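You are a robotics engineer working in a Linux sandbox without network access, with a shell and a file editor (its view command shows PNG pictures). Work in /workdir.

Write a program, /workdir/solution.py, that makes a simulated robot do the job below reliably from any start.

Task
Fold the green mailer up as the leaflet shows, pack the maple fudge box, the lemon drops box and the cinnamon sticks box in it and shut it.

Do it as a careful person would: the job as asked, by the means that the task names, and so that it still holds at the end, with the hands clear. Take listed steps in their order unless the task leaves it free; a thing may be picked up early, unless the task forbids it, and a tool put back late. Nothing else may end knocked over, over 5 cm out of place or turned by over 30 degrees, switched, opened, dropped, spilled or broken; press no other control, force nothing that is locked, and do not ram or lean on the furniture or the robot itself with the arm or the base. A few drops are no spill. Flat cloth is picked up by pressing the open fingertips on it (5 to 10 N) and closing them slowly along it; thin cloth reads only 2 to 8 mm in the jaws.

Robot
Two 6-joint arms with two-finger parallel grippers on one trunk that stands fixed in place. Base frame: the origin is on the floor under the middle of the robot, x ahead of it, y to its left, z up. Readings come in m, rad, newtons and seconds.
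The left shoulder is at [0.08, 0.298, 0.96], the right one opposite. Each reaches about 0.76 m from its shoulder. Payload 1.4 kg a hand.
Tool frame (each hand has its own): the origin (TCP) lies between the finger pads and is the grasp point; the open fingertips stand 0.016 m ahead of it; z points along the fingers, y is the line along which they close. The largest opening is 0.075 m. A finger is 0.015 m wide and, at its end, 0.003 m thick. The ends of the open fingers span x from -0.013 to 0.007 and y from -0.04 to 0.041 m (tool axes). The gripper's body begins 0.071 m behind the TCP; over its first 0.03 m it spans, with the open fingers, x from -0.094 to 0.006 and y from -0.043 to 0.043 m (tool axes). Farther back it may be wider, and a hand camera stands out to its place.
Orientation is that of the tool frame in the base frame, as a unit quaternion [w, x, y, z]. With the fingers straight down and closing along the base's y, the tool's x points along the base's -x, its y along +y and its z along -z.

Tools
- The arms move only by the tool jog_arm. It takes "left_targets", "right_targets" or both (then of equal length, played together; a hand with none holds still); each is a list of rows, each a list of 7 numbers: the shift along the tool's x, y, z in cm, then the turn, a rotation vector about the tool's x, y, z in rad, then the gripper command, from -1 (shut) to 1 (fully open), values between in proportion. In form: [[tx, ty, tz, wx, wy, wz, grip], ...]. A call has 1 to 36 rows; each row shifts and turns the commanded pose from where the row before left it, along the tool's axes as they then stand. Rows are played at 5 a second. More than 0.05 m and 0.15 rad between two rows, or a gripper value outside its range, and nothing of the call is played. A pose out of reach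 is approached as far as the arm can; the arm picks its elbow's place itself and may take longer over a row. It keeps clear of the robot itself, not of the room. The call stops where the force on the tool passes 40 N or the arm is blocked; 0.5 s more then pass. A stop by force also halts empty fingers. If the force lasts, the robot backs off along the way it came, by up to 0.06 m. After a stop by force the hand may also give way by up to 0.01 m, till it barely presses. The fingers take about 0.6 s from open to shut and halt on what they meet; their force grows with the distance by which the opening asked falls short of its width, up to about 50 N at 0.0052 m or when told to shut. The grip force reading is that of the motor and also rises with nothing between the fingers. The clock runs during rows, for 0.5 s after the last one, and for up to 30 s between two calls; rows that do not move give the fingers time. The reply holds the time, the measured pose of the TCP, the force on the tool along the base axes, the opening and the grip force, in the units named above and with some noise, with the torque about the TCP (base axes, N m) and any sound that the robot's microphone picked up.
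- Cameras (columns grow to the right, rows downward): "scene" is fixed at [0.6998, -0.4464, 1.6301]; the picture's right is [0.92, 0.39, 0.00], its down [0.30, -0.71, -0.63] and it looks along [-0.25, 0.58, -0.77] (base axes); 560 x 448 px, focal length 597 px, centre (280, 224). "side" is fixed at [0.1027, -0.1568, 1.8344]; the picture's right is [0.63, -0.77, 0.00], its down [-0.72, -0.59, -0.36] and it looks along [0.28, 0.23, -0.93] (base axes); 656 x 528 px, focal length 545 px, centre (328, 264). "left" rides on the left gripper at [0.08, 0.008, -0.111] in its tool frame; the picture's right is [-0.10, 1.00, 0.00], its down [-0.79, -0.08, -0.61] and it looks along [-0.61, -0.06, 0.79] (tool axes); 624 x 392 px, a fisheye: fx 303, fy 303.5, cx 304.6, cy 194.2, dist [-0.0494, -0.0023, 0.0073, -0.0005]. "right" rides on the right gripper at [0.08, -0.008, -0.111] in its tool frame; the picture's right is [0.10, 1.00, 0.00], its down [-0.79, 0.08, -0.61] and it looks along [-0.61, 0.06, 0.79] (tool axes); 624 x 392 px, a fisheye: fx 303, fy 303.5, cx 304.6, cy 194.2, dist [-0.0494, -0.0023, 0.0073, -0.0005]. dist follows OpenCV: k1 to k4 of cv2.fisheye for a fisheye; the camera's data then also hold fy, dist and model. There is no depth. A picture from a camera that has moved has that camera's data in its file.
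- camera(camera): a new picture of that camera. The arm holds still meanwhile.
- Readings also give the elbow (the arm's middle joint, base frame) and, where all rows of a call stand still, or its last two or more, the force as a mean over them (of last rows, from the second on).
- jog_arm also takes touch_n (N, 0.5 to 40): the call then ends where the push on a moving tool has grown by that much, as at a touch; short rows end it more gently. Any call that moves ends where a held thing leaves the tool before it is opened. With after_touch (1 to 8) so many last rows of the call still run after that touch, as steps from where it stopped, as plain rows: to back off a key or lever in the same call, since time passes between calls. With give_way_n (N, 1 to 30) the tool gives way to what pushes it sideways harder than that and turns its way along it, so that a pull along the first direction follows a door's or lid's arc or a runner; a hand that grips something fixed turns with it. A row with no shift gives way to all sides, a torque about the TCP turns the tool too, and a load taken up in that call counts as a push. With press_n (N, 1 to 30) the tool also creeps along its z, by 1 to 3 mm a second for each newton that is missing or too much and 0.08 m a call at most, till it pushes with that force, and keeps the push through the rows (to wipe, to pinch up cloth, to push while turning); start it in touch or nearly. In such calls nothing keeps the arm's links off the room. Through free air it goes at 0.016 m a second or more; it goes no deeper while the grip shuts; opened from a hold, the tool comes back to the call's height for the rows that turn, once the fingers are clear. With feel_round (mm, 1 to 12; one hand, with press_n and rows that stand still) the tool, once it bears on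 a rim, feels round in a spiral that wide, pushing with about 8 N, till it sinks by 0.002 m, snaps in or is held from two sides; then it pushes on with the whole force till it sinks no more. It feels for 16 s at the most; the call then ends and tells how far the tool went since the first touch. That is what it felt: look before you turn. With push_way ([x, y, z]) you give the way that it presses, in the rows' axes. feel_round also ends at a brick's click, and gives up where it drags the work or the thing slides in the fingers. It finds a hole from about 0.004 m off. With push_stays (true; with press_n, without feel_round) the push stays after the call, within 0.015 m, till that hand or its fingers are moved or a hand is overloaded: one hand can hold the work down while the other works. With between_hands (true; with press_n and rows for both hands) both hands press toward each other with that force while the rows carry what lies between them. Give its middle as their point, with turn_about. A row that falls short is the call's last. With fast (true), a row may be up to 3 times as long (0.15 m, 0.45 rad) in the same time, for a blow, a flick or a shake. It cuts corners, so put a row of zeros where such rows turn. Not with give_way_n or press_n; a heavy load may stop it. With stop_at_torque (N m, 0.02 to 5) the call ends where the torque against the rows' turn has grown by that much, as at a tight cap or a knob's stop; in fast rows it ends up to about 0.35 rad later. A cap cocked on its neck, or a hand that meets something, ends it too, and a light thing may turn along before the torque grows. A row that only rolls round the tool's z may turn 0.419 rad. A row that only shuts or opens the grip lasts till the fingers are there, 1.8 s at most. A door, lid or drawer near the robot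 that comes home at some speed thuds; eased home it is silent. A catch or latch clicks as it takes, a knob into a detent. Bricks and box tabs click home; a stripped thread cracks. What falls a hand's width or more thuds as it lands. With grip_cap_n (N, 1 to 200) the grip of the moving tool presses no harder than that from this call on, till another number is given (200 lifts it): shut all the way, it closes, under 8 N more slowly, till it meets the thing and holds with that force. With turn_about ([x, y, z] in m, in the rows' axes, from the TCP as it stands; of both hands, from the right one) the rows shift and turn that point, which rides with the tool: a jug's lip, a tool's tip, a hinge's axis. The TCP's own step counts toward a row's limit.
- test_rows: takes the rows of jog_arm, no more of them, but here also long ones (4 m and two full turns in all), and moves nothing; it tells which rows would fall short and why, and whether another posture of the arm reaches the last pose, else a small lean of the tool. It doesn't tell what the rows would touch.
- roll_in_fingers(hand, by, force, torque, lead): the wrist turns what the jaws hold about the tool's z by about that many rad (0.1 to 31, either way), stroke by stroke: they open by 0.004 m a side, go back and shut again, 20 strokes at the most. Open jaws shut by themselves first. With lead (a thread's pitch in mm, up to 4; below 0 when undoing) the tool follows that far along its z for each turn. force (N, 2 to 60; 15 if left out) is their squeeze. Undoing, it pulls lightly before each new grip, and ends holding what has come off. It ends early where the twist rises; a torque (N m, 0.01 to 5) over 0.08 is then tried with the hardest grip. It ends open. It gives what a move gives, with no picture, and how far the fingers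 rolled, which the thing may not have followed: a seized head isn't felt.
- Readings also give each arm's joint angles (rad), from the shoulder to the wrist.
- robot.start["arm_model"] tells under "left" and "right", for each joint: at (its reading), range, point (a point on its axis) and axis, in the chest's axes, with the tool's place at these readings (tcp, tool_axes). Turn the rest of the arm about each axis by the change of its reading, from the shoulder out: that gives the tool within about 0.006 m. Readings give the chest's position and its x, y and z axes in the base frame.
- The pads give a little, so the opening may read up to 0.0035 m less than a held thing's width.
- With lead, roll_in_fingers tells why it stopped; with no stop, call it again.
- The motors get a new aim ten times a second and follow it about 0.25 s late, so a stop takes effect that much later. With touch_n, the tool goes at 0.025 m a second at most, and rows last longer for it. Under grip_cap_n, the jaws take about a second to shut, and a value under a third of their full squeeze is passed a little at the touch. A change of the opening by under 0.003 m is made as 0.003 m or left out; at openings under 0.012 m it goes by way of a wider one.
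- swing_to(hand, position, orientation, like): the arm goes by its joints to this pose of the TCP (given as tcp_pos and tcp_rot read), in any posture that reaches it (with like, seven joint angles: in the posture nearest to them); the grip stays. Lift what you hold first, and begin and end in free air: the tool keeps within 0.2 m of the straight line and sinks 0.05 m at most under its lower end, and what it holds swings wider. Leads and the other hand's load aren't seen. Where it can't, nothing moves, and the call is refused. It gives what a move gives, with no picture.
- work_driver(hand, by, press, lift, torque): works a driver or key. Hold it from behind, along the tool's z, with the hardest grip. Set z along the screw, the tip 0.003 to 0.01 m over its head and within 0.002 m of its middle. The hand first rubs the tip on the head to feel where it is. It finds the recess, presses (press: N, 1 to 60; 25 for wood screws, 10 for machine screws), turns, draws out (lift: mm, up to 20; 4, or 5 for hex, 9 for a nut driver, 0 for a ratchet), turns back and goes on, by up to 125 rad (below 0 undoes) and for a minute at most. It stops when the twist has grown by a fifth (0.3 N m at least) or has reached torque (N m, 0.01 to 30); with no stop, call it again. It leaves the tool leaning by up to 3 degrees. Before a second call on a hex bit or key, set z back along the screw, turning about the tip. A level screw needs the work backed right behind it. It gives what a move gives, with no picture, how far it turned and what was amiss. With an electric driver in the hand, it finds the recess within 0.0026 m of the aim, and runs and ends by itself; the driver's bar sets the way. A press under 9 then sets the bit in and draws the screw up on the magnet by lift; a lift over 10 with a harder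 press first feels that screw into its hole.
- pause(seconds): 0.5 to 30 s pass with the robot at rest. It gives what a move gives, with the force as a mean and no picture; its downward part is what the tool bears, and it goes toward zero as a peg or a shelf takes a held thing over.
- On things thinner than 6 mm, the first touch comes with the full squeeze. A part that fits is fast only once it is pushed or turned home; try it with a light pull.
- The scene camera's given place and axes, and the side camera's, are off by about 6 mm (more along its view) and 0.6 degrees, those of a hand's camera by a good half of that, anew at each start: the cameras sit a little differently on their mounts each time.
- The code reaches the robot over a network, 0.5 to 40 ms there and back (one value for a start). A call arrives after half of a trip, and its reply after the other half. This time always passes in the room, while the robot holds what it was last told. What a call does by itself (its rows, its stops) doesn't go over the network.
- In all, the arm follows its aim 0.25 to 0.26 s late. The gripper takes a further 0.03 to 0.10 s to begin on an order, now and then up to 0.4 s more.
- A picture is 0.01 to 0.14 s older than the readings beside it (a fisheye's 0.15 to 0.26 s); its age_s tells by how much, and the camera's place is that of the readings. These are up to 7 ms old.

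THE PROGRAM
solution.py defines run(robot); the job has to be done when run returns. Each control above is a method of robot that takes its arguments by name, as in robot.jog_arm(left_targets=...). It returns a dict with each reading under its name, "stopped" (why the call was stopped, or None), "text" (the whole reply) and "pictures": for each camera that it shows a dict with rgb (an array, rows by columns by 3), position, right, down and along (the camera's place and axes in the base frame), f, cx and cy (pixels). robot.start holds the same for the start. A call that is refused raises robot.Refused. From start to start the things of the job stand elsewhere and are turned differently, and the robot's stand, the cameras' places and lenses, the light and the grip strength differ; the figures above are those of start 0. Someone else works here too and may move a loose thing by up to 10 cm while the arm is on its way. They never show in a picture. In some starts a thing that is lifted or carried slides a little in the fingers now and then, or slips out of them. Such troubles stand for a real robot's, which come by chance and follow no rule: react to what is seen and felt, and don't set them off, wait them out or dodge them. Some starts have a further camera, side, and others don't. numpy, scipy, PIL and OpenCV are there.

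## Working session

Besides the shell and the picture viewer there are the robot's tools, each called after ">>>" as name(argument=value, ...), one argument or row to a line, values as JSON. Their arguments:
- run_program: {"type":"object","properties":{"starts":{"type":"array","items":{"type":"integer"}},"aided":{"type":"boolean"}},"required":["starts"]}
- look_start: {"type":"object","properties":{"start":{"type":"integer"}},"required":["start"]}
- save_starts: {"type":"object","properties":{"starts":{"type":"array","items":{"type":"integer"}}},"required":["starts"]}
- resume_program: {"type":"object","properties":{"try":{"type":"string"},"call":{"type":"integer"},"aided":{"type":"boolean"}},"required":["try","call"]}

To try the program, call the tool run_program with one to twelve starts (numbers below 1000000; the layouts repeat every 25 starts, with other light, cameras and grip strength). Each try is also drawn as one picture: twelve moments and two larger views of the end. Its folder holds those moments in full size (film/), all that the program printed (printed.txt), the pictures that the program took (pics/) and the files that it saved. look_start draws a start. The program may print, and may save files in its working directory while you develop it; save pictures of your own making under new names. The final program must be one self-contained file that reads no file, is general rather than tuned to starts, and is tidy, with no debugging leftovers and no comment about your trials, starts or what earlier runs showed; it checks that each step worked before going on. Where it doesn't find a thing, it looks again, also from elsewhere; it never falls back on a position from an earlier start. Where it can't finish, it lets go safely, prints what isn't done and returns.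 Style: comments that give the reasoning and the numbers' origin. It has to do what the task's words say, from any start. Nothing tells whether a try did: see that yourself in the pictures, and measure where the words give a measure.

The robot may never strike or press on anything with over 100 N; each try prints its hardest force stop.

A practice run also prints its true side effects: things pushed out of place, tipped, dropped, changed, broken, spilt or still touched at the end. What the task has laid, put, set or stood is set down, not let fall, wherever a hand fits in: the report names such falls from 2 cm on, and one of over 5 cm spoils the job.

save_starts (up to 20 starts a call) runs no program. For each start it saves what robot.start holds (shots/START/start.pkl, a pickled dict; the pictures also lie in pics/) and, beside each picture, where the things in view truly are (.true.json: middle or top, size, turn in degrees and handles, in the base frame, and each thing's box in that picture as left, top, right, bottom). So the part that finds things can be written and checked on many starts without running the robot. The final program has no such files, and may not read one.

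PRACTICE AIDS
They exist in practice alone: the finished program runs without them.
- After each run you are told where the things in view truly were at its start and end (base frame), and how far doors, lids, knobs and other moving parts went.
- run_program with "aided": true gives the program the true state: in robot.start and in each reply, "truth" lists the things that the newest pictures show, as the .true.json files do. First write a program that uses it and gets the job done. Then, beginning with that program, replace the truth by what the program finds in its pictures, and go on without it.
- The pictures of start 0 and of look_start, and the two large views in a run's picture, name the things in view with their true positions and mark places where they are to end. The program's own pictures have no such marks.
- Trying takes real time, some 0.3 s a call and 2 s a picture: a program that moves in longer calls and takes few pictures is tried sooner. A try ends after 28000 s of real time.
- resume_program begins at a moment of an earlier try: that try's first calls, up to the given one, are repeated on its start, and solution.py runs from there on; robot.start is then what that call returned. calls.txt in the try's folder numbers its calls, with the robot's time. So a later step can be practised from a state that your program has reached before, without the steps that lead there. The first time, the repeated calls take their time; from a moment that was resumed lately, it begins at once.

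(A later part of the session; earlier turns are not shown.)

```bash
cd /workdir && cat src/f_things.py && cat src/l_watch.py
```

```text
# ------------------------------------------------- finding things on the table
def sweep(views, images, model, weights, centre, reach, cell, yaws, room=None):
    """Lays a model's points at every place of a grid, and sums the images' weighted values there. Gives the best sum and its place."""
    n, m = int(reach / cell), int(np.linalg.norm(model[:, :2], axis=1).max() / cell) + 1
    grid = centre[:2] + cell * np.mgrid[-n - m:n + m + 1, -n - m:n + m + 1].transpose(1, 2, 0)
    heights, level = np.unique(np.round(model[:, 2] / cell) * cell if np.ptp(model[:, 2]) > 0.02 else model[:, 2], return_inverse=True)
    layers = [sum(view.values(image, np.dstack([grid, np.full(grid.shape[:2], z)])) for view, image in zip(views, images)) for z in heights]
    off_table = 0 if room is None else room.inland(np.dstack([grid, 0 * grid[..., 0]])[m:-m, m:-m]) < 0.01
    best = -np.inf, None
    for yaw in yaws:
        cells = m + np.round(model @ turn(yaw * Z).T / cell).astype(int)
        sums = sum(w * layers[k][i:i + 2 * n + 1, j:j + 2 * n + 1] for w, k, (i, j, _) in zip(weights, level, cells)) - 9 * off_table
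        i, j = np.unravel_index(sums.argmax(), sums.shape)
        if sums[i, j] > best[0]:
            best = sums[i, j], np.r_[grid[m + i, m + j], yaw]
    return best


def search(views, images, model, weights, centre, reach, cell, yaws, room=None):
    _, place = sweep(views, images, model, weights, centre, reach, cell, yaws, room)
    return sweep(views, images, model, weights, place, 1.5 * cell, cell / 3, place[2] + (yaws[1] - yaws[0]) * np.linspace(-1, 1, 9))


def contrast(inside, outside):
    """A model that scores 1 for each view in which an image is 1 at some points and -1 at others."""
    return np.vstack([inside, outside]), np.r_[np.full(len(inside), 0.5 / len(inside)), np.full(len(outside), -0.5 / len(outside))]


def outline(length, width, z, step=0.01):
    """Points round a rectangle, and the way outward at each."""
    parts = [(np.c_[np.linspace(-a, a, 2 + int(2 * a / step)), np.full(2 + int(2 * a / step), b)][1:-1] @ turn(k * np.pi / 2 * Z)[:2], k)
             for k, (a, b) in enumerate([(length / 2, width / 2), (width / 2, length / 2)] * 2)]
    return np.vstack([p for p, _ in parts]) + z * Z, np.vstack([0 * p + turn(k * np.pi / 2 * Z)[1] for p, k in parts])


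def find_mailer(views, mailer, reach, yaws):
    """Wherever it stands, all of the card must look green."""
    own = mailer.placed()
    model = np.vstack([(0.85 * panel.corners + 0.15 * panel.middle) @ own.frames[name][0].T + own.frames[name][1] for name, panel in PANELS.items()])
    images = [np.clip((view.green - 0.15) / 0.1, -1, 1) for view in views]
    weights = np.full(len(model), 1 / len(model))
    if not own.state[6:].round(1).any():    # round a flat blank, nothing is green
        ring = np.unique(np.round((RIM[::3, 2:5] + 0.025 * RIM[::3, 8:11]) / 0.01), axis=0) * 0.01 + TABLE * Z
        model, weights = contrast(model, ring[own.gap(ring, PANELS) > 0.015])
    return search(views, images, model, weights, mailer.place, reach, 0.012, yaws)


# The leaflet is 0.42 by 0.3 m and leans back on a stand. It is known by its three rows of green drawings.
LEAFLET_LEAN = turn(-29.3 * DEG * X)


def leaflet_block(place):
    return np.r_[place[:2], TABLE], axes_of(place) @ LEAFLET_LEAN, np.array([-0.222, -0.008, -0.1]), np.array([0.222, 0.12, 0.31])


def find_leaflet(views, mailer):
    drawings = [[x + dx, 0, z] for x in (-137, -3, 133) for z in (48, 134, 217) for dx in (-12, 12)]
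    paper = [[x, 0, z] for x in (-200, -70, 65, 200) for z in (48, 134, 217)] + [[x, 0, 275] for x in (-137, -3, 133)]
    model = contrast(*(np.array(points) / 1000 @ LEAFLET_LEAN.T + TABLE * Z for points in (drawings, paper)))
    images = [np.where(view.green > 0.08, 1 - view.covered(mailer), -1.0 * (np.abs(view.tint) < 0.13)) for view in views]
    return search(views, images, *model, mailer.place, 0.55, 0.015, np.arange(-180, 180, 6) * DEG)


BOARD = (0.15, 0.26, 0.016)    # that the boxes lie on
ON_BOARD = TABLE + BOARD[2]


def find_board(views, near):
    """It is lighter than the table."""
    images = [np.clip(4 * np.log((view.light + 10) / 135), -1.5, 1.5) for view in views]
    rim, out = outline(*BOARD[:2], ON_BOARD)
    return search(views, images, *contrast(rim - 0.006 * out, rim + 0.008 * out), near, 0.13, 0.006, np.arange(0, 180, 4) * DEG)


def find_table_edges(views, mailer, yaw, width=1.05):
    """The table's front, left and right edge, each as a point and the way onto the table."""
    images = [view.like(0.25 + 0.17j, 0.15) for view in views]    # its dark wood
    right, back, _ = turn(yaw * Z).T

    def sharpness(feet, way, along, first, last):
        lines = feet[:, None] + np.linspace(first, last, 50)[:, None] * along
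        return sum(np.mean(view.values(image, lines + 0.008 * way) - view.values(image, lines - 0.008 * way), 1) / 2 for view, image in zip(views, images))
    depths = ((mailer.rims() - mailer.origin) @ back).min() - np.arange(0, 0.12, 0.003)
    scores = sharpness(mailer.origin + depths[:, None] * back, back, right, -0.3, 0.4)
    depth = depths[scores.argmax() if scores.max() > 0.25 else 0]    # where no edge shows, the table may end right at the blank
    middles = mailer.origin + np.arange(-0.28, 0.28, 0.003)[:, None] * right
    middle = middles[np.argmax(sum(sharpness(middles - width / 2 * way, way, back, depth, depth + 0.55) for way in (right, -right)))]
    return [(mailer.origin + depth * back, back), *((middle - (width / 2 - 0.02) * way, way) for way in (right, -right))]


def box_image(view, box):
    """The boxes' colours are fuller than any wood's (0.65 against 0.4), and their hues tell them apart."""
    full = (view.tint.real + view.tint.imag - 0.54) / 0.13
    return np.minimum(full, 5 - np.abs(np.angle(view.tint) / DEG - box.hue) / 4).clip(-1, 1)


def find_box(views, box, near, reach, bottoms, room=None):
    """By its colour, which must end at its outline; the floor beside the table may be as orange as a box. Gives score and place."""
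    images = [cv2.morphologyEx(box_image(view, box), cv2.MORPH_CLOSE, np.ones((5, 5))) for view in views]    # closes the lettering
    inside = np.array(list(itertools.product(np.linspace(-0.9, 0.9, 11), np.linspace(-0.8, 0.8, 5), [0]))) * box.half
    model, weights = contrast(inside, outline(box.length + 0.018, box.width + 0.018, 0)[0])
    return max((search(views, images, model + (z + 0.7 * BOX_HEIGHT) * Z, weights, near, reach, 0.006, np.arange(0, 180, 8) * DEG, room)
                for z in bottoms), key=lambda found: found[0])


def face_outlines(box, eye):
    """Points round those faces of a box that are turned to an eye, and the way outward at each; all in the box's own frame.

    At a low angle, the window's glare turns the top white; the sides that show then keep their colour."""
    faces = [(BOX_HEIGHT * Z, np.eye(3), box.length, box.width)]
    for way, length in ((X, box.width), (-X, box.width), (Y, box.length), (-Y, box.length)):
        if (eye - way * box.half) @ way > 0.015:
            faces.append((way * box.half + BOX_HEIGHT / 2 * Z, np.array([np.cross(Z, way), Z, way]), length, BOX_HEIGHT))
    return np.hstack([np.array(outline(*size, 0, 0.003)) @ axes + [[middle], [0 * Z]] for middle, axes, *size in faces])


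def colour_steps(view, image, box, inner, outer):
    """What each pair of points adds to a box's score, which is 1 if its colour ends sharply all round its top."""
    inside, outside = (view.sample(image, view.project(points)) for points in (inner, outer))
    return np.maximum(inside - outside, 0) * 0.003 / (box.length + box.width) / 4


def fit_box(view, box, place):
    """Moves the outlines of a box that lies level onto the edge of its colour. Gives the score and the place."""
    image, (rim, out) = box_image(view, box), face_outlines(box, (view.eye - np.r_[place[:2], box.bottom]) @ axes_of(place))
    moves, best = np.array(list(itertools.product(range(-3, 4), range(-3, 4), range(-2, 3)))) * [1, 1, 10], 0
    for gap in (0.005, 0.003, 0.0015):
        places = place + gap * moves
        inner, on, outer = (to_room(places[:, None], rim + s * gap * out + box.bottom * Z) for s in (-1, 0, 1))
        scores = (view.shows(on) * colour_steps(view, image, box, inner, outer)).sum(1)
        place = places[np.argmax(scores - 0.002 * np.abs(moves / [1, 1, 5]).sum(1))]
        best = max(best, scores.max())
    return best, place


def fit_held(view, box, stroke):
    """How far a box lies in the jaws from where a stroke has it, in the box's own frame. Gives the score and that shift."""
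    p, R, _, _ = view.tool
    origin, axes = p + R @ stroke.tip, R @ stroke.R.T
    image, (rim, out) = box_image(view, box), face_outlines(box, (view.eye - origin) @ axes)
    shifts = np.array(list(itertools.product(range(-30, 31, 2), (-2, 0, 2), range(-8, 9, 2)))) / 1000
    best = -1, None
    for pitch in (-6, -3, 0, 3, 6):
        inner, outer = (origin + (shifts[:, None] + (rim + s * 0.002 * out) @ turn(pitch * DEG * Y).T) @ axes.T for s in (-1, 1))
        scores = colour_steps(view, image, box, inner, outer).sum(1) - np.abs(shifts) @ [1, 1, 2] - 0.003 * abs(pitch)
        best = max(best, (scores.max(), shifts[scores.argmax()]), key=lambda found: found[0])
    return best


# ------------------------------------------------------------------ looking
FIXED = ('scene', 'side')
# High postures from which the hands' cameras sweep the table: azimuth and wrist pitch of the left arm.
LOOK_ROUND = [((0.5, 1.3), (-0.4, 1.3)), ((1.1, 1.1), (0.05, 0.9))]


class Watcher(Worker):
    """Keeps track of where things are."""

    def __init__(self, robot):
        super().__init__(robot)
        self.boxes, self.missed = [Box(name) for name in BOXES], False

    def look_round(self, postures):
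        views = []
        for hand, s in zip(HANDS, (1, -1)):
            self.park(other(hand))
            for azimuth, pitch in postures:
                self.travel(hand, np.r_[s * azimuth, PARK[hand][1:3], pitch, 0, 0])
                views += self.views([hand])
            self.park(hand)
        return self.views(FIXED) + views

    def adopt(self, views, reach, yaws):
        """Searches each view for the mailer, and fits them one by one, the clearest first. Gives those that fit."""
        finds = [find_mailer([view], self.mailer, reach, yaws) for view in views]
        order, fitting = np.argsort([-score for score, _ in finds]), []
        for k, value, size in zip((0, 1, 5), finds[order[0]][1], (0.02, 0.02, 0.1)):
            self.eyes.reset(k, value, size)
        for k in order:
            fit = self.eyes.fit([views[k]])
            if fit.matches and fit.found.sum() > 40:
                self.eyes.accept(fit.state, fit.spread)
                fitting.append(views[k])
        for view in views:
            view.place(self.eyes.state)
        return fitting

    def survey(self):
        """Finds the blank, the leaflet, the boxes on their board and the table's edge."""
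        views = []
        self.eyes.reset(0, 0.4, 0.4)    # the middle of what the arms can reach
        for postures in LOOK_ROUND:
            views += self.look_round(postures)
            if len(self.adopt(views, 0.45, np.arange(-180, 180, 8) * DEG)) < 2:
                continue
            mailer = self.mailer
            seen, leaflet = find_leaflet(views, mailer)
            _, near = max((find_box(views, box, mailer.place, 0.55, [ON_BOARD]) for box in self.boxes[1:]), key=lambda found: found[0])
            _, board = find_board(views, near)
            finds = [find_box(views, box, board, 0.16, [ON_BOARD]) for box in self.boxes]
            print('survey', round(seen, 2), [round(f[0], 2) for f in finds])    #D
            if min(seen, *(score for score, _ in finds)) > 0.6:
                break
        else:
            raise Failed('the mailer, its leaflet or a box is not to be seen')
        half = np.array([*BOARD[:2], 0]) / 2 + [0.003, 0.003, 0]
        self.room.blocks.update(leaflet=leaflet_block(leaflet), board=(np.r_[board[:2], TABLE], axes_of(board), -half - 0.1 * Z, half + BOARD[2] * Z))
        for box, (_, place) in zip(self.boxes, finds):
            self.put(box, place)
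        # the board lies square to the table, and the leaflet faces the front edge
        self.room.set_edges(find_table_edges(views, mailer, board[2] + np.pi * round((leaflet[2] - board[2]) / np.pi)))
        self.room.cleared = mailer.place

    def stack_top(self, box):
        return TABLE + CARD + BOX_HEIGHT * sum(b.packed for b in self.boxes if b is not box)

    def put(self, box, place):
        """Notes where a box is, which also tells what it lies on."""
        middle, (origin, axes, low, high) = np.r_[place[:2], TABLE + 0.001], self.room.blocks['board']
        box.packed = box_gap(middle, -TRAY * [0.6, 0.6, 0], TRAY * [0.6, 0.6, 1], self.mailer.origin, self.mailer.axes) < 0
        box.place, box.bottom = place, self.stack_top(box) if box.packed else ON_BOARD if box_gap(middle, low, high, origin, axes) < 0 else TABLE
        self.room.blocks[box.name] = box.block()
        if box.packed:
            del self.room.blocks[box.name]

    def calibrate(self):
        """Close views of the flat blank tell each camera's seat on its hand, and how far the joints are from their readings."""
        for hand in HANDS:
            seated = False
            for x, y, spare in ((0, 60, False), (0, 130, True), (0, 0, True), (-110, -60, False), (110, -60, False)):
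                if not (seated and spare) and self.view_from([hand], self.mailer.at(x, y, 0), [0.2, 0.23], *(() if x else (-0.1, 0.015))):
                    views = self.views([hand])
                    seated = seated or self.eyes.fit_fingers(views[0])
                    if not self.check(views):
                        self.inspect(hand, {})
            print('fingers', hand, seated)    #D
            self.park(hand)

    def check(self, views):
        """Corrects the arms and the mailer by pictures, if they show it about where it should be."""
        self.eyes.loosen(0.0007, 0.2)
        return self.believe(self.eyes.fit(views))

    def believe(self, fit):
        if fit.matches:
            self.eyes.accept(fit.state, fit.spread)
        return fit.matches

    def aim(self, stroke):
        """Has a look from where the hand is, and aims its stroke anew."""
        views = self.views([stroke.hand])
        seen = self.check(views)
        if not seen:
            views += self.views(FIXED)
            seen = self.check(views) or self.believe(self.find_again(views, {}))
        self.missed = not seen and not self.missed    # missed twice, with better views in between: it is this view that is poor
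        if self.missed or np.abs((self.mailer.place - stroke.place) / [0.015, 0.015, 0.08]).max() > 1:
            raise Moved('the mailer is not where it was')
        stroke.place = self.mailer.place

    def take(self, stroke):
        self.begin(stroke)
        self.aim(stroke)

    def judge(self, views, result):
        """The best fit among the shapes between the last known one and that which a stroke should have left."""
        before, fits = {name: self.mailer.angle(name) for name in result}, []
        shut = result.get('lid', 0) > 88    # from above, the lid's last degrees hardly show; but a shut lid lies on its stop
        if shut:
            before['lid'] = min(before['lid'], 35)
        span = max([abs(result[name] - before[name]) for name in result], default=0)
        for share in np.linspace(1, 0, 1 + int(np.ceil(span / 22))):
            guess = self.eyes.fork()
            for name in result:
                exact = name.startswith('top') or name == 'lid' and shut and share == 1
                size = 0.5 if exact else np.clip(abs(result[name] - before[name]) / 2, 4, 10)
                guess.expect({name: before[name] + share * (result[name] - before[name])}, size)
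            guess.rest(self.holder)
            fits.append(guess.fit(views))
            fits[-1].score += (5 + 20 * shut) * (share == 1)    # most strokes do what they should
            if not shut and fits[0].matches and all(map(fits[0].sure_of, list(result)[:1])):
                break
        return max(fits, key=lambda fit: fit.score)

    def inspect(self, hand, result):
        """Sees how the mailer stands after a stroke: first from where the hand is, then from better places."""
        self.eyes.stir(result)
        known, main, best = self.eyes, list(result)[:1], None
        for k, aim in enumerate((None, 0.2, 0.45, 0.05)):
            if best:
                self.eyes = known.fork()    # the arm goes round the likeliest shape
                self.eyes.state[MAILER] = best.state[MAILER] if best.matches else self.mailer.bent(result).state
                target = np.mean([self.mailer.on(name, *1000 * PANELS[name].middle) for name in (*main, *main, 'floor')], 0)
                try:
                    hand = self.view_from(self.free_hands(), target, [0.25, 0.3], aim, 0.01) or hand
                finally:
                    self.eyes = known
            if not (best and best.matches):
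                fixed = self.views(FIXED)
            views = fixed + self.views([hand])
            best = self.judge(views, result)
            if not best.matches:
                best = max(best, self.find_again(views, result), key=lambda fit: fit.score)
            self.judged(k, best, main)    #D
            if best.matches and (k > 1 or all(map(best.sure_of, main))):
                return self.eyes.accept(best.state, best.spread)
        raise Failed('the mailer is not to be recognised')

    def find_again(self, views, result):
        """Searches as far round the mailer's last place as someone may have moved it."""
        known, fits = self.eyes, []
        for shape in (known.mailer, known.mailer.bent(result))[:1 + bool(result)]:
            for view in views:
                view.place(known.state)
            self.eyes = known.fork()
            self.eyes.moved_to(find_mailer(views, shape, 0.15, shape.yaw + np.arange(-48, 49, 6) * DEG)[1])
            fits.append(self.judge(views, result))
            self.eyes = known
        return max(fits, key=lambda fit: fit.score)

    def locate(self, box):
        """Looks for a box where it should be, then as far round as it may have been moved, then all over the table."""
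        for reach in (0.03, 0.15, 0.5):
            if reach > 0.2:
                views = self.look_round(LOOK_ROUND[0])
            else:
                hand = self.view_from(HANDS, np.r_[box.place[:2], box.bottom], [0.25 + reach / 2, 0.3 + reach / 2], 0.2, 0.02)
                views = self.views([hand, *FIXED])
            score, place = find_box(views, box, box.place, reach, [box.bottom] if reach < 0.1 else [TABLE, ON_BOARD, self.stack_top(box)], self.room)
            print('   locate', box.name, reach, round(score, 2))    #D
            if score > 0.5:
                break
        else:
            raise Failed(f'the {box.name} box is not to be seen')
        self.put(box, place)

    def aim_at(self, box, stroke):
        """Has a look from above a box, and aims the stroke anew."""
        views = self.views([stroke.hand, *FIXED])
        score, place = find_box(views, box, box.place, 0.11, [box.bottom], self.room)
        score, place = fit_box(views[0], box, place if score > 0.55 else box.place)
        place[2] += np.pi * round((stroke.place[2] - place[2]) / np.pi)
        self.aimed(box, score, place)    #D
        seen = score > 0.15 and np.linalg.norm((place - stroke.place) / [0.028, 0.028, 0.3]) < 1
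        self.missed = not seen and not self.missed
        if self.missed:
            raise Moved('it is not where it was')
        if seen:
            box.place = stroke.place = place
```

```bash
cd /workdir && cat src/n_job.py && cat src/k_folds.py
```

```text
# ------------------------------------------------------------------ the job
class Packer(Hands):
    chance = np.random.default_rng(0)

    def relocate(self, search, things, pressed=False):
        """Slides the mailer to the first place that a search offers and to which there is a way."""
        for _ in range(4):
            self.release()
            legs = plan_slide(self.room, self.mailer, search, things, pressed)
            if legs is None:
                break
            print('relocate', [([s.hand for s in S], *way[-1][:2].round(3).tolist(), round(way[-1][2] / DEG), t) for S, way, t in legs])    #D
            try:
                for strokes, way, tilted in legs:
                    self.slide(strokes, way, tilted)
                    self.review(strokes[-1].hand, {})
                return True
            except Failed as trouble:
                print(f'While moving the mailer: {trouble}.')
                self.review(strokes[-1].hand, {})
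        return False

    def make_room_for(self, folds):
        """One place for all these folds if there is any, else one for the first few."""
        counts = sorted({min(len(folds), n) for n in (99, 5, 3, 1)}, reverse=True)
        if not any(self.relocate(folding_places, folds[:n], pressed) for pressed in (False, True)[int(self.mailer.flat()):] for n in counts):
            raise NoPlace(f'there is no place at which the {folds[0].name} can be folded')

    def review(self, hand, result):
        """Inspects the mailer; if it is not made out, once more with both hands out of the way."""
        try:
            self.inspect(hand, result)
        except Failed as trouble:
            print(f'While looking: {trouble}.')
            self.hands_off()
            self.inspect(other(hand), result)

    def ready(self, fold, tries):
        """Gives a stroke for a fold, if there is one here; the other hand then holds the mailer, if that is needed."""
        def jobs():    # after some tries, the next best strokes get their turn
            found = fold.jobs(self.mailer.placed())
            for job in found:
                job.cost = job.cost + self.chance.uniform(0, 0.002 * max(tries - 2, 0))
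            return found
        if self.holder and fold.holds and other(self.holder.hand) in fold.hands:
            rest = self.bulk(self.holder.hand)
            for stroke in best_strokes(self.room, jobs(), other(self.holder.hand), self.mailer.place, rest, 3):
                if apart(stroke.bulk(), rest) > 0.012:
                    return stroke
        self.release()
        _, stroke, hold = best_pair(self.room, jobs(), fold.holds and fold.holds(self.mailer.placed()), self.mailer.place, fold.hands)
        if hold:
            self.park(stroke.hand)
            self.grab(hold)
        return stroke

    def make(self, fold, later):
        """Works on a crease until the pictures show it folded and, if it locks, until it has been heard to."""
        loose, self.clicks = False, 0
        for tries in range(13):
            if fold.done(self.mailer, tries) and not loose:
                return
            if tries == 12:
                raise Failed(f'the {fold.name} does not stay folded')
            stroke, result = None, {}
            try:
                stroke = self.ready(fold, tries)
                if not stroke:
                    self.make_room_for([fold, *later])
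                    continue
                print(f'--- {fold.name} {fold.act} {stroke.hand} {stroke.score * 1000:.0f}')    #D
                result, loose = fold.result, fold.locks
                getattr(self, fold.act)(stroke)
                loose = False
            except NoPlace:
                raise
            except Failed as trouble:
                print(f'While folding the {fold.name}: {trouble}.')
                result = {} if isinstance(trouble, Moved) else result
                if loose and result:    # a strip that looked folded may have sprung open, to about 55 degrees at each crease
                    self.eyes.expect({name: 55 for name in SUBTREE[fold.name] if self.mailer.angle(name) > 55}, 8)
            self.review(stroke.hand if stroke else self.free_hands()[0], result)
            if fold.done(self.mailer, tries) and not loose:    # what a fold does to the other creases is surer than a poor view of them
                others = {name: angle for name, angle in result.items() if 'ear' in name != fold.name and abs(self.mailer.angle(name) - angle) > 12}
                self.eyes.expect(*((fold.result, 1) if fold.locks else (others, 4)))

    def fold_all(self, folds):
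        self.make_room_for(folds)
        for k, fold in enumerate(folds):
            self.make(fold, folds[k + 1:])
        self.release()

    def free(self, box):
        """Draws a box clear of whatever keeps the fingers from it."""
        plan = plan_freeing(self.room, self.mailer, box)
        if plan:
            print('--- free', box.name, plan[0].hand, plan[1][-1])    #D
            try:
                self.draw_box(*plan, box)
            except Failed as trouble:
                print(f'While drawing the {box.name} box clear: {trouble}.')
            self.locate(box)
        return bool(plan)

    def pack(self, box, level):
        for _ in range(10):
            plan = Transfer(self.mailer, box, level).plan(self.room, self.mailer)
            if not plan:
                if not (self.free(box) or any(self.relocate(packing_places, self.boxes[:n]) for n in range(len(self.boxes), level, -1))):
                    break
                continue
            fetch, put, _ = plan
            print(f'--- {box.name} {plan[0].hand} {plan[0].score * 1000:.0f}', plan[2])    #D
            try:
                self.lift_box(fetch, box)
                self.set_box(put, box)
            except Failed as trouble:
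                print(f'While packing the {box.name} box: {trouble}.')
                self.unload(fetch, box)
            self.review(fetch.hand, {})
            self.locate(box)
            if box.packed:
                return
        raise Failed(f'the {box.name} box is not in the mailer')

    def prepare_packing(self):    #D
        for box in self.boxes:    #D
            self.locate(box)    #D
        self.relocate(packing_places, self.boxes)    #D

    def pack_all(self):
        for box in self.boxes:
            self.locate(box)
        self.relocate(packing_places, self.boxes)
        for level, box in enumerate(self.boxes):
            self.pack(box, level)

    def shut_lid(self):
        self.fold_all(LID)
        for hand in HANDS:
            self.park(hand)
        self.wait(3)    # a lid that is not held by its tuck comes up again
        self.review(HANDS[0], {'lid': self.mailer.angle('lid')})
        self.make(LID[-1], [])

    def hands_off(self):
        """Lets go of everything and takes both hands away."""
        for act in (self.release, *(functools.partial(step, hand) for step in (self.lower_load, self.park) for hand in HANDS)):
            try:
                act()
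            except Failed as trouble:
                print(f'While taking the hands away: {trouble}.')


def run(robot):
    packer = Packer(robot)
    steps = [('finding the things', packer.survey), ('calibrating the hands', packer.calibrate),
             ('raising the front wall', lambda: packer.fold_all(FRONT)), ('folding the walls', lambda: packer.fold_all(WALLS)),
             ('folding the right side', lambda: packer.fold_all(RIGHT_SIDE)), ('packing the boxes', packer.pack_all), ('shutting the lid', packer.shut_lid)]
    try:
        while steps:
            steps[0][1]()
            del steps[0]
        print('The mailer is folded, packed and shut.')
    except Failed as trouble:
        print(f'Stopped, since {trouble}. Not done: {", ".join(name for name, _ in steps)}.')
    packer.hands_off()


# --------------------------------------------------- the folds, in their order
class Fold:
    """The work on one crease: its strokes, how they are played, the angles that they leave and the least that will do."""

    def __init__(self, name, least, act, jobs, result, holds=None, hands=HANDS, locks=False, easing=0):
        self.name, self.least, self.act, self.jobs = name, least, act, jobs
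        self.result, self.holds, self.hands, self.locks = result, holds, hands, locks
        self.easing = easing    # degrees less will do with each try: pictures tell an angle no better than that

    def done(self, mailer, tries):
        return mailer.angle(self.name) >= self.least - self.easing * tries


def strip_holds(m):
    return hold_jobs(m, -1) + hold_jobs(m, 1)


def strip_pinch(side):
    strip = [f'{part} {side}' for part in ('inner', 'top', 'outer')]
    return Fold(strip[0], 12, 'pinch', lambda m: pinch_jobs(m, strip[0], [(SIDES[side] * 171.5, 0)], (*strip, 'table')), {strip[0]: 22})


def both_ears(wall, angle):
    return {f'{wall} ear {side}': angle for side in SIDES}


def ear_folds(side, holds, hand):
    return [Fold(name, 78, 'push', lambda m, name=name: ear_jobs(m, name, 152), {name: 87}, holds, [hand])
            for name in (f'back ear {side}', f'front ear {side}')]


def strip_fold(side, holds, hand):
    result = {f'outer {side}': 90, f'top {side}': 79, f'inner {side}': 101, f'front ear {side}': 90, f'back ear {side}': 90, 'front': 89, 'back': 89}
    return Fold(f'outer {side}', 85, 'roll_strip', lambda m: strip_jobs(m, side), result, holds, [hand], locks=True)


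def wing_fold(side, hand):
    """Under 92 degrees, a wing comes down on top of the side wall."""
    return Fold('wing ' + side, 92, 'push', lambda m: wing_jobs(m, side, 158), {'wing ' + side: 98}, handle_jobs, [hand])


BESIDE_FRONT = ('front ear L', 'front ear R', 'outer L', 'outer R', 'floor', 'front', 'table')
BESIDE_BACK = ('back ear L', 'back ear R', 'wing L', 'wing R', 'outer L', 'outer R', 'back', 'table')
# A wall is first raised by an ear: there, both fingertips find an edge.
FRONT = [Fold('front', 12, 'pinch_ear', lambda m: pinch_jobs(m, 'front', [(-105, -55), (105, -55)], BESIDE_FRONT), {'front': 20}),
         Fold('front', 55, 'raise_front', lambda m: pinch_jobs(m, 'front', [(x, -57.5) for x in (-70, -30, 30, 70)], BESIDE_FRONT, True), {'front': 73}),
         strip_pinch('R')]
# The strips' ends are pinched up early, while nothing stands in the hand's way; the right one then also
# clears the boxes' board. Where a wall is folded nearly flat, its ears meet the side strips and are bent back.
WALLS = [strip_pinch('L'),
         Fold('back', 12, 'pinch_ear', lambda m: pinch_jobs(m, 'back', [(-108, 55), (108, 55)], BESIDE_BACK), {'back': 19}),
         Fold('back', 50, 'swing', lambda m: back_jobs(m, 128), {'back': 66, 'lid': 0}, strip_holds),
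         Fold('back', 84, 'swing_over', lambda m: lid_jobs(m, 154), {'back': 91, 'lid': -31, **both_ears('back', -39)}, strip_holds, ['left']),
         Fold('front', 84, 'push_over', lambda m: front_jobs(m, 155), {'front': 93, **both_ears('front', -37)}, strip_holds, ['left']),
         *ear_folds('L', strip_holds, 'left'),
         *(Fold(wall, 86, 'nudge', lambda m, wall=wall: nudge_jobs(m, wall), {wall: 91}, strip_holds, ['left'], easing=1.5) for wall in ('back', 'front')),
         strip_fold('L', strip_holds, 'left')]
RIGHT_SIDE = [*ear_folds('R', side_wall_jobs, 'right'), strip_fold('R', side_wall_jobs, 'right')]
# The tuck flap is only half folded: its spring is what holds the lid shut.
LID = [Fold('tuck', 55, 'swing', lambda m: tuck_jobs(m, 118), {'tuck': 69, 'lid': -38}, handle_jobs),
       wing_fold('L', 'left'), wing_fold('R', 'right'),
       Fold('lid', 85, 'shut', shut_jobs, {'lid': 91, 'tuck': 90, 'wing L': 95, 'wing R': 95})]


# ---------------------------------------------------------- where to work
GRAZE = 0.006    # the room's blocks are this much larger than the things, so a way may cut into them that far


class Ways:
    """The mailer's cheapest ways to all places of a grid round it; the closer a way passes anything, the more it costs."""

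    def __init__(self, room, mailer, handles, turning, tilted):
        half = np.array([26, 26, 30 * turning])
        self.cells = np.indices(2 * half + 1).reshape(3, -1).T - half
        self.places, self.start = mailer.place + self.cells * [0.01, 0.01, 4 * DEG], len(self.cells) // 2
        middles, (gap, level) = self.places[:, :2], np.full((2, len(self.cells)), -9.0)
        reach = cdist(middles, [base[:2] for base in BASE.values()]).min(1)
        near = (reach < 0.5) & (middles[:, 0] > 0.19) & (np.linalg.norm(middles - room.cleared[:2], axis=1) < 0.26)
        near &= np.abs(self.places[:, 2] + np.pi / 3) < max(1.3, abs(mailer.yaw + np.pi / 3) + 0.01)    # the lid stays on the far side
        near |= np.abs(self.cells[:, :2]).max(1) < 11 * (not near[self.start])    # someone may have pushed it out of these bounds
        for part in np.array_split(np.flatnonzero(near), 20):
            level[part] = room.fits(mailer, self.places[part])
            gap[part] = room.fits(mailer, self.places[part], True) if tilted else level[part]
        if handles:    # close to the trunk, no hand has room at a wall; that hardly depends on y
            row, held = near & (self.cells[:, 1] == 0) & (middles[:, 0] < 0.36), np.ones(len(gap), bool)
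            held[row] = np.max([job.rank(Room(room.heed), hand, self.places[row]).max(1) for job in handles for hand in HANDS], 0) > -1
            gap[~held.reshape(2 * half + 1).all(1, keepdims=True).repeat(2 * half[1] + 1, 1).ravel()] = -9
        free = gap > min(-GRAZE, gap[self.start] - 0.002)
        nodes, toll = np.flatnonzero(free), 1 + (np.maximum(0.024 - gap, 0) / 0.005) ** 2    # pictures place things within some 0.01 m
        steps = np.array(list(itertools.product((-1, 0, 1), repeat=3)))
        cells = self.cells[nodes, None] + steps
        a, b = np.repeat(nodes, len(steps)), np.ravel_multi_index((cells + half).reshape(-1, 3).T, 2 * half + 1, mode='clip')
        length = 0.01 * np.linalg.norm(self.cells[a] - self.cells[b], axis=1)
        graph = csr_matrix(((length * (toll[a] + toll[b]) / 2)[free[b]], (a[free[b]], b[free[b]])), (len(gap),) * 2)
        self.cost, self.before = dijkstra(graph, indices=self.start, return_predecessors=True)
        self.restful = np.isfinite(self.cost) & (level > min(0.004, level[self.start] - 0.001))

    def ends(self, strides):
        """Some of the places at which the mailer may stand, and what it costs to go there, as metres of spare room."""
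        ends = np.flatnonzero(self.restful & np.all(self.cells % strides == 0, 1))
        return self.places[ends], 0.01 * self.cost[ends] + 0.002 * (ends != self.start)

    def to(self, place):
        nodes = [np.abs(self.places - place).sum(1).argmin()]
        while nodes[-1] != self.start:
            nodes.append(self.before[nodes[-1]])
        way = self.places[nodes[::-1]]
        for _ in range(3):    # rounds off the grid's corners
            way[1:-1] += (way[:-2] + way[2:] - 2 * way[1:-1]) / 4
        return way


def top_rank(room, jobs, hand, places):
    return np.max([job.rank(room, hand, places, care=0.6).max(1, initial=-1) for job in jobs], 0)


def folding_places(room, mailer, ways, folds):
    """Places at which all these folds can be made, each with its cost, the roomiest first."""
    places, cost = ways.ends(2 if ways.cells[:, 2].any() else 1)
    if mailer.flat():    # the walls are folded with the lid away from the robot, so it had better turn that way at once
        cost += 0.01 * np.abs(places[:, 2] + np.pi / 2)
    shape, tasks = mailer.placed(), []
    for fold in folds:
        tasks.append((fold.jobs(shape), fold.holds and fold.holds(shape), fold.hands))
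        shape = shape.bent(fold.result)
    for jobs, _, hands in sorted(tasks, key=lambda task: sum(job.spare.size * len(job.steps) for job in task[0])):
        score = np.max([top_rank(room, jobs, hand, places) for hand in hands], 0)
        places, cost = (a[score > -1] for a in (places, cost - score))
    for k in np.argsort(cost)[:40]:
        if all(best_pair(room, jobs, holds, places[k], hands)[1] for jobs, holds, hands in tasks if holds):
            yield cost[k], places[k]


def packing_places(room, mailer, ways, boxes):
    """Places at which the boxes still outside can be packed, with as few as can be put down on the way."""
    places, cost = ways.ends([4, 4, 5])
    transfers = [Transfer(mailer, box, level) for level, box in enumerate(boxes) if not box.packed]
    found = []
    for place, price in zip(places[np.argsort(cost)], np.sort(cost)):
        if len(found) > 5 and price > min(total for total, _ in found):
            break
        for transfer in transfers[::-1]:
            price += transfer.price(room, mailer.placed(place))
            if price > 1:
                break
        else:
            found.append((price, place))
    for price, place in sorted(found, key=lambda pair: pair[0]):
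        if all(transfer.plan(room, mailer.placed(place)) for transfer in transfers):
            yield price, place


def in_one_hand(room, jobs, way):
    """Grips that follow a way one after the other, each as far as it can."""
    ranks, legs, at = [(job, hand, job.rank(room, hand, way)) for job in jobs for hand in HANDS], [], 0
    while at < len(way) - 1:
        end, score, k, job, hand = max(((at + (worst > -1).sum(), worst[worst > -1].min(initial=1), k, job, hand) for job, hand, rank in ranks
                                        for k, worst in enumerate(np.minimum.accumulate(rank[at:]).T)), key=lambda found: found[:2])
        if end < at + 2:
            return None
        legs.append(([Stroke(job, hand, k, score, way[at])], way[at + 1:end]))
        at = end - 1
    return legs


def in_both_hands(room, jobs, way):
    """Card that one hand presses on the table does not turn along with it; two hands far apart do turn it."""
    def best(job, hand, part, rest=None):
        rank = job.rank(room, hand, part[::-2], rest).min(0)
        return Stroke(job, hand, rank.argmax(), rank.max(), part[0])
    if np.ptp(way[:, 2]) < DEG:
        return in_one_hand(room, jobs, way)
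    for count in sorted({len(way), min(len(way), 12), min(len(way), 6)})[::-1]:
        part, pairs = way[:count], []
        for first in (best(job, 'right', part) for job in jobs):
            if first.score > -1:
                rest = first.bulk(part[::3])
                for job in jobs:
                    lever = np.linalg.norm(job.steps[-1].point - first.steps[-1].point)
                    if lever > 0.18 and (second := best(job, 'left', part, rest)).score > -1:
                        pairs.append((min(first.score, second.score) + 0.01 * lever, [first, second]))
        if pairs:
            later = in_both_hands(room, jobs, way[count - 1:])
            return None if later is None else [(max(pairs, key=lambda pair: pair[0])[1], part[1:]), *later]
    return None


def plan_slide(room, mailer, search, things, pressed):
    """The legs of the mailer's way to the best place that a search offers: the grips of each, the places that it passes, and whether it is tilted.

    Turning the blank with both hands, or tilting it, has to gain some room to be worth the trouble."""
    def offers(handles, turning, tilted, trouble):
        jobs = [job for job in handles(mailer.placed()) if len(job.kept)]
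        ways = Ways(room, mailer, [] if pressed else jobs, turning, tilted)
        for cost, place in itertools.islice(search(room, mailer, ways, things), 12):
            yield cost + trouble, ways.to(place), jobs, tilted
    kinds = [(drag_jobs, False, False, 0), (drag_jobs, True, False, 0.008)] if pressed else [(handle_jobs, True, False, 0)]
    if not pressed and mailer.angle('back') < 30:
        kinds.append((front_wall_jobs, True, True, 0.01))
    for _, way, jobs, tilted in heapq.merge(*(offers(*kind) for kind in kinds), key=lambda offer: offer[0]):
        if len(way) == 1:
            return []
        legs = jobs and (in_both_hands if pressed else in_one_hand)(room, jobs, way)
        if legs:
            return [(strokes, part, tilted and room.fits(mailer, part).min() < ROOMY) for strokes, part in legs]
    return None
```

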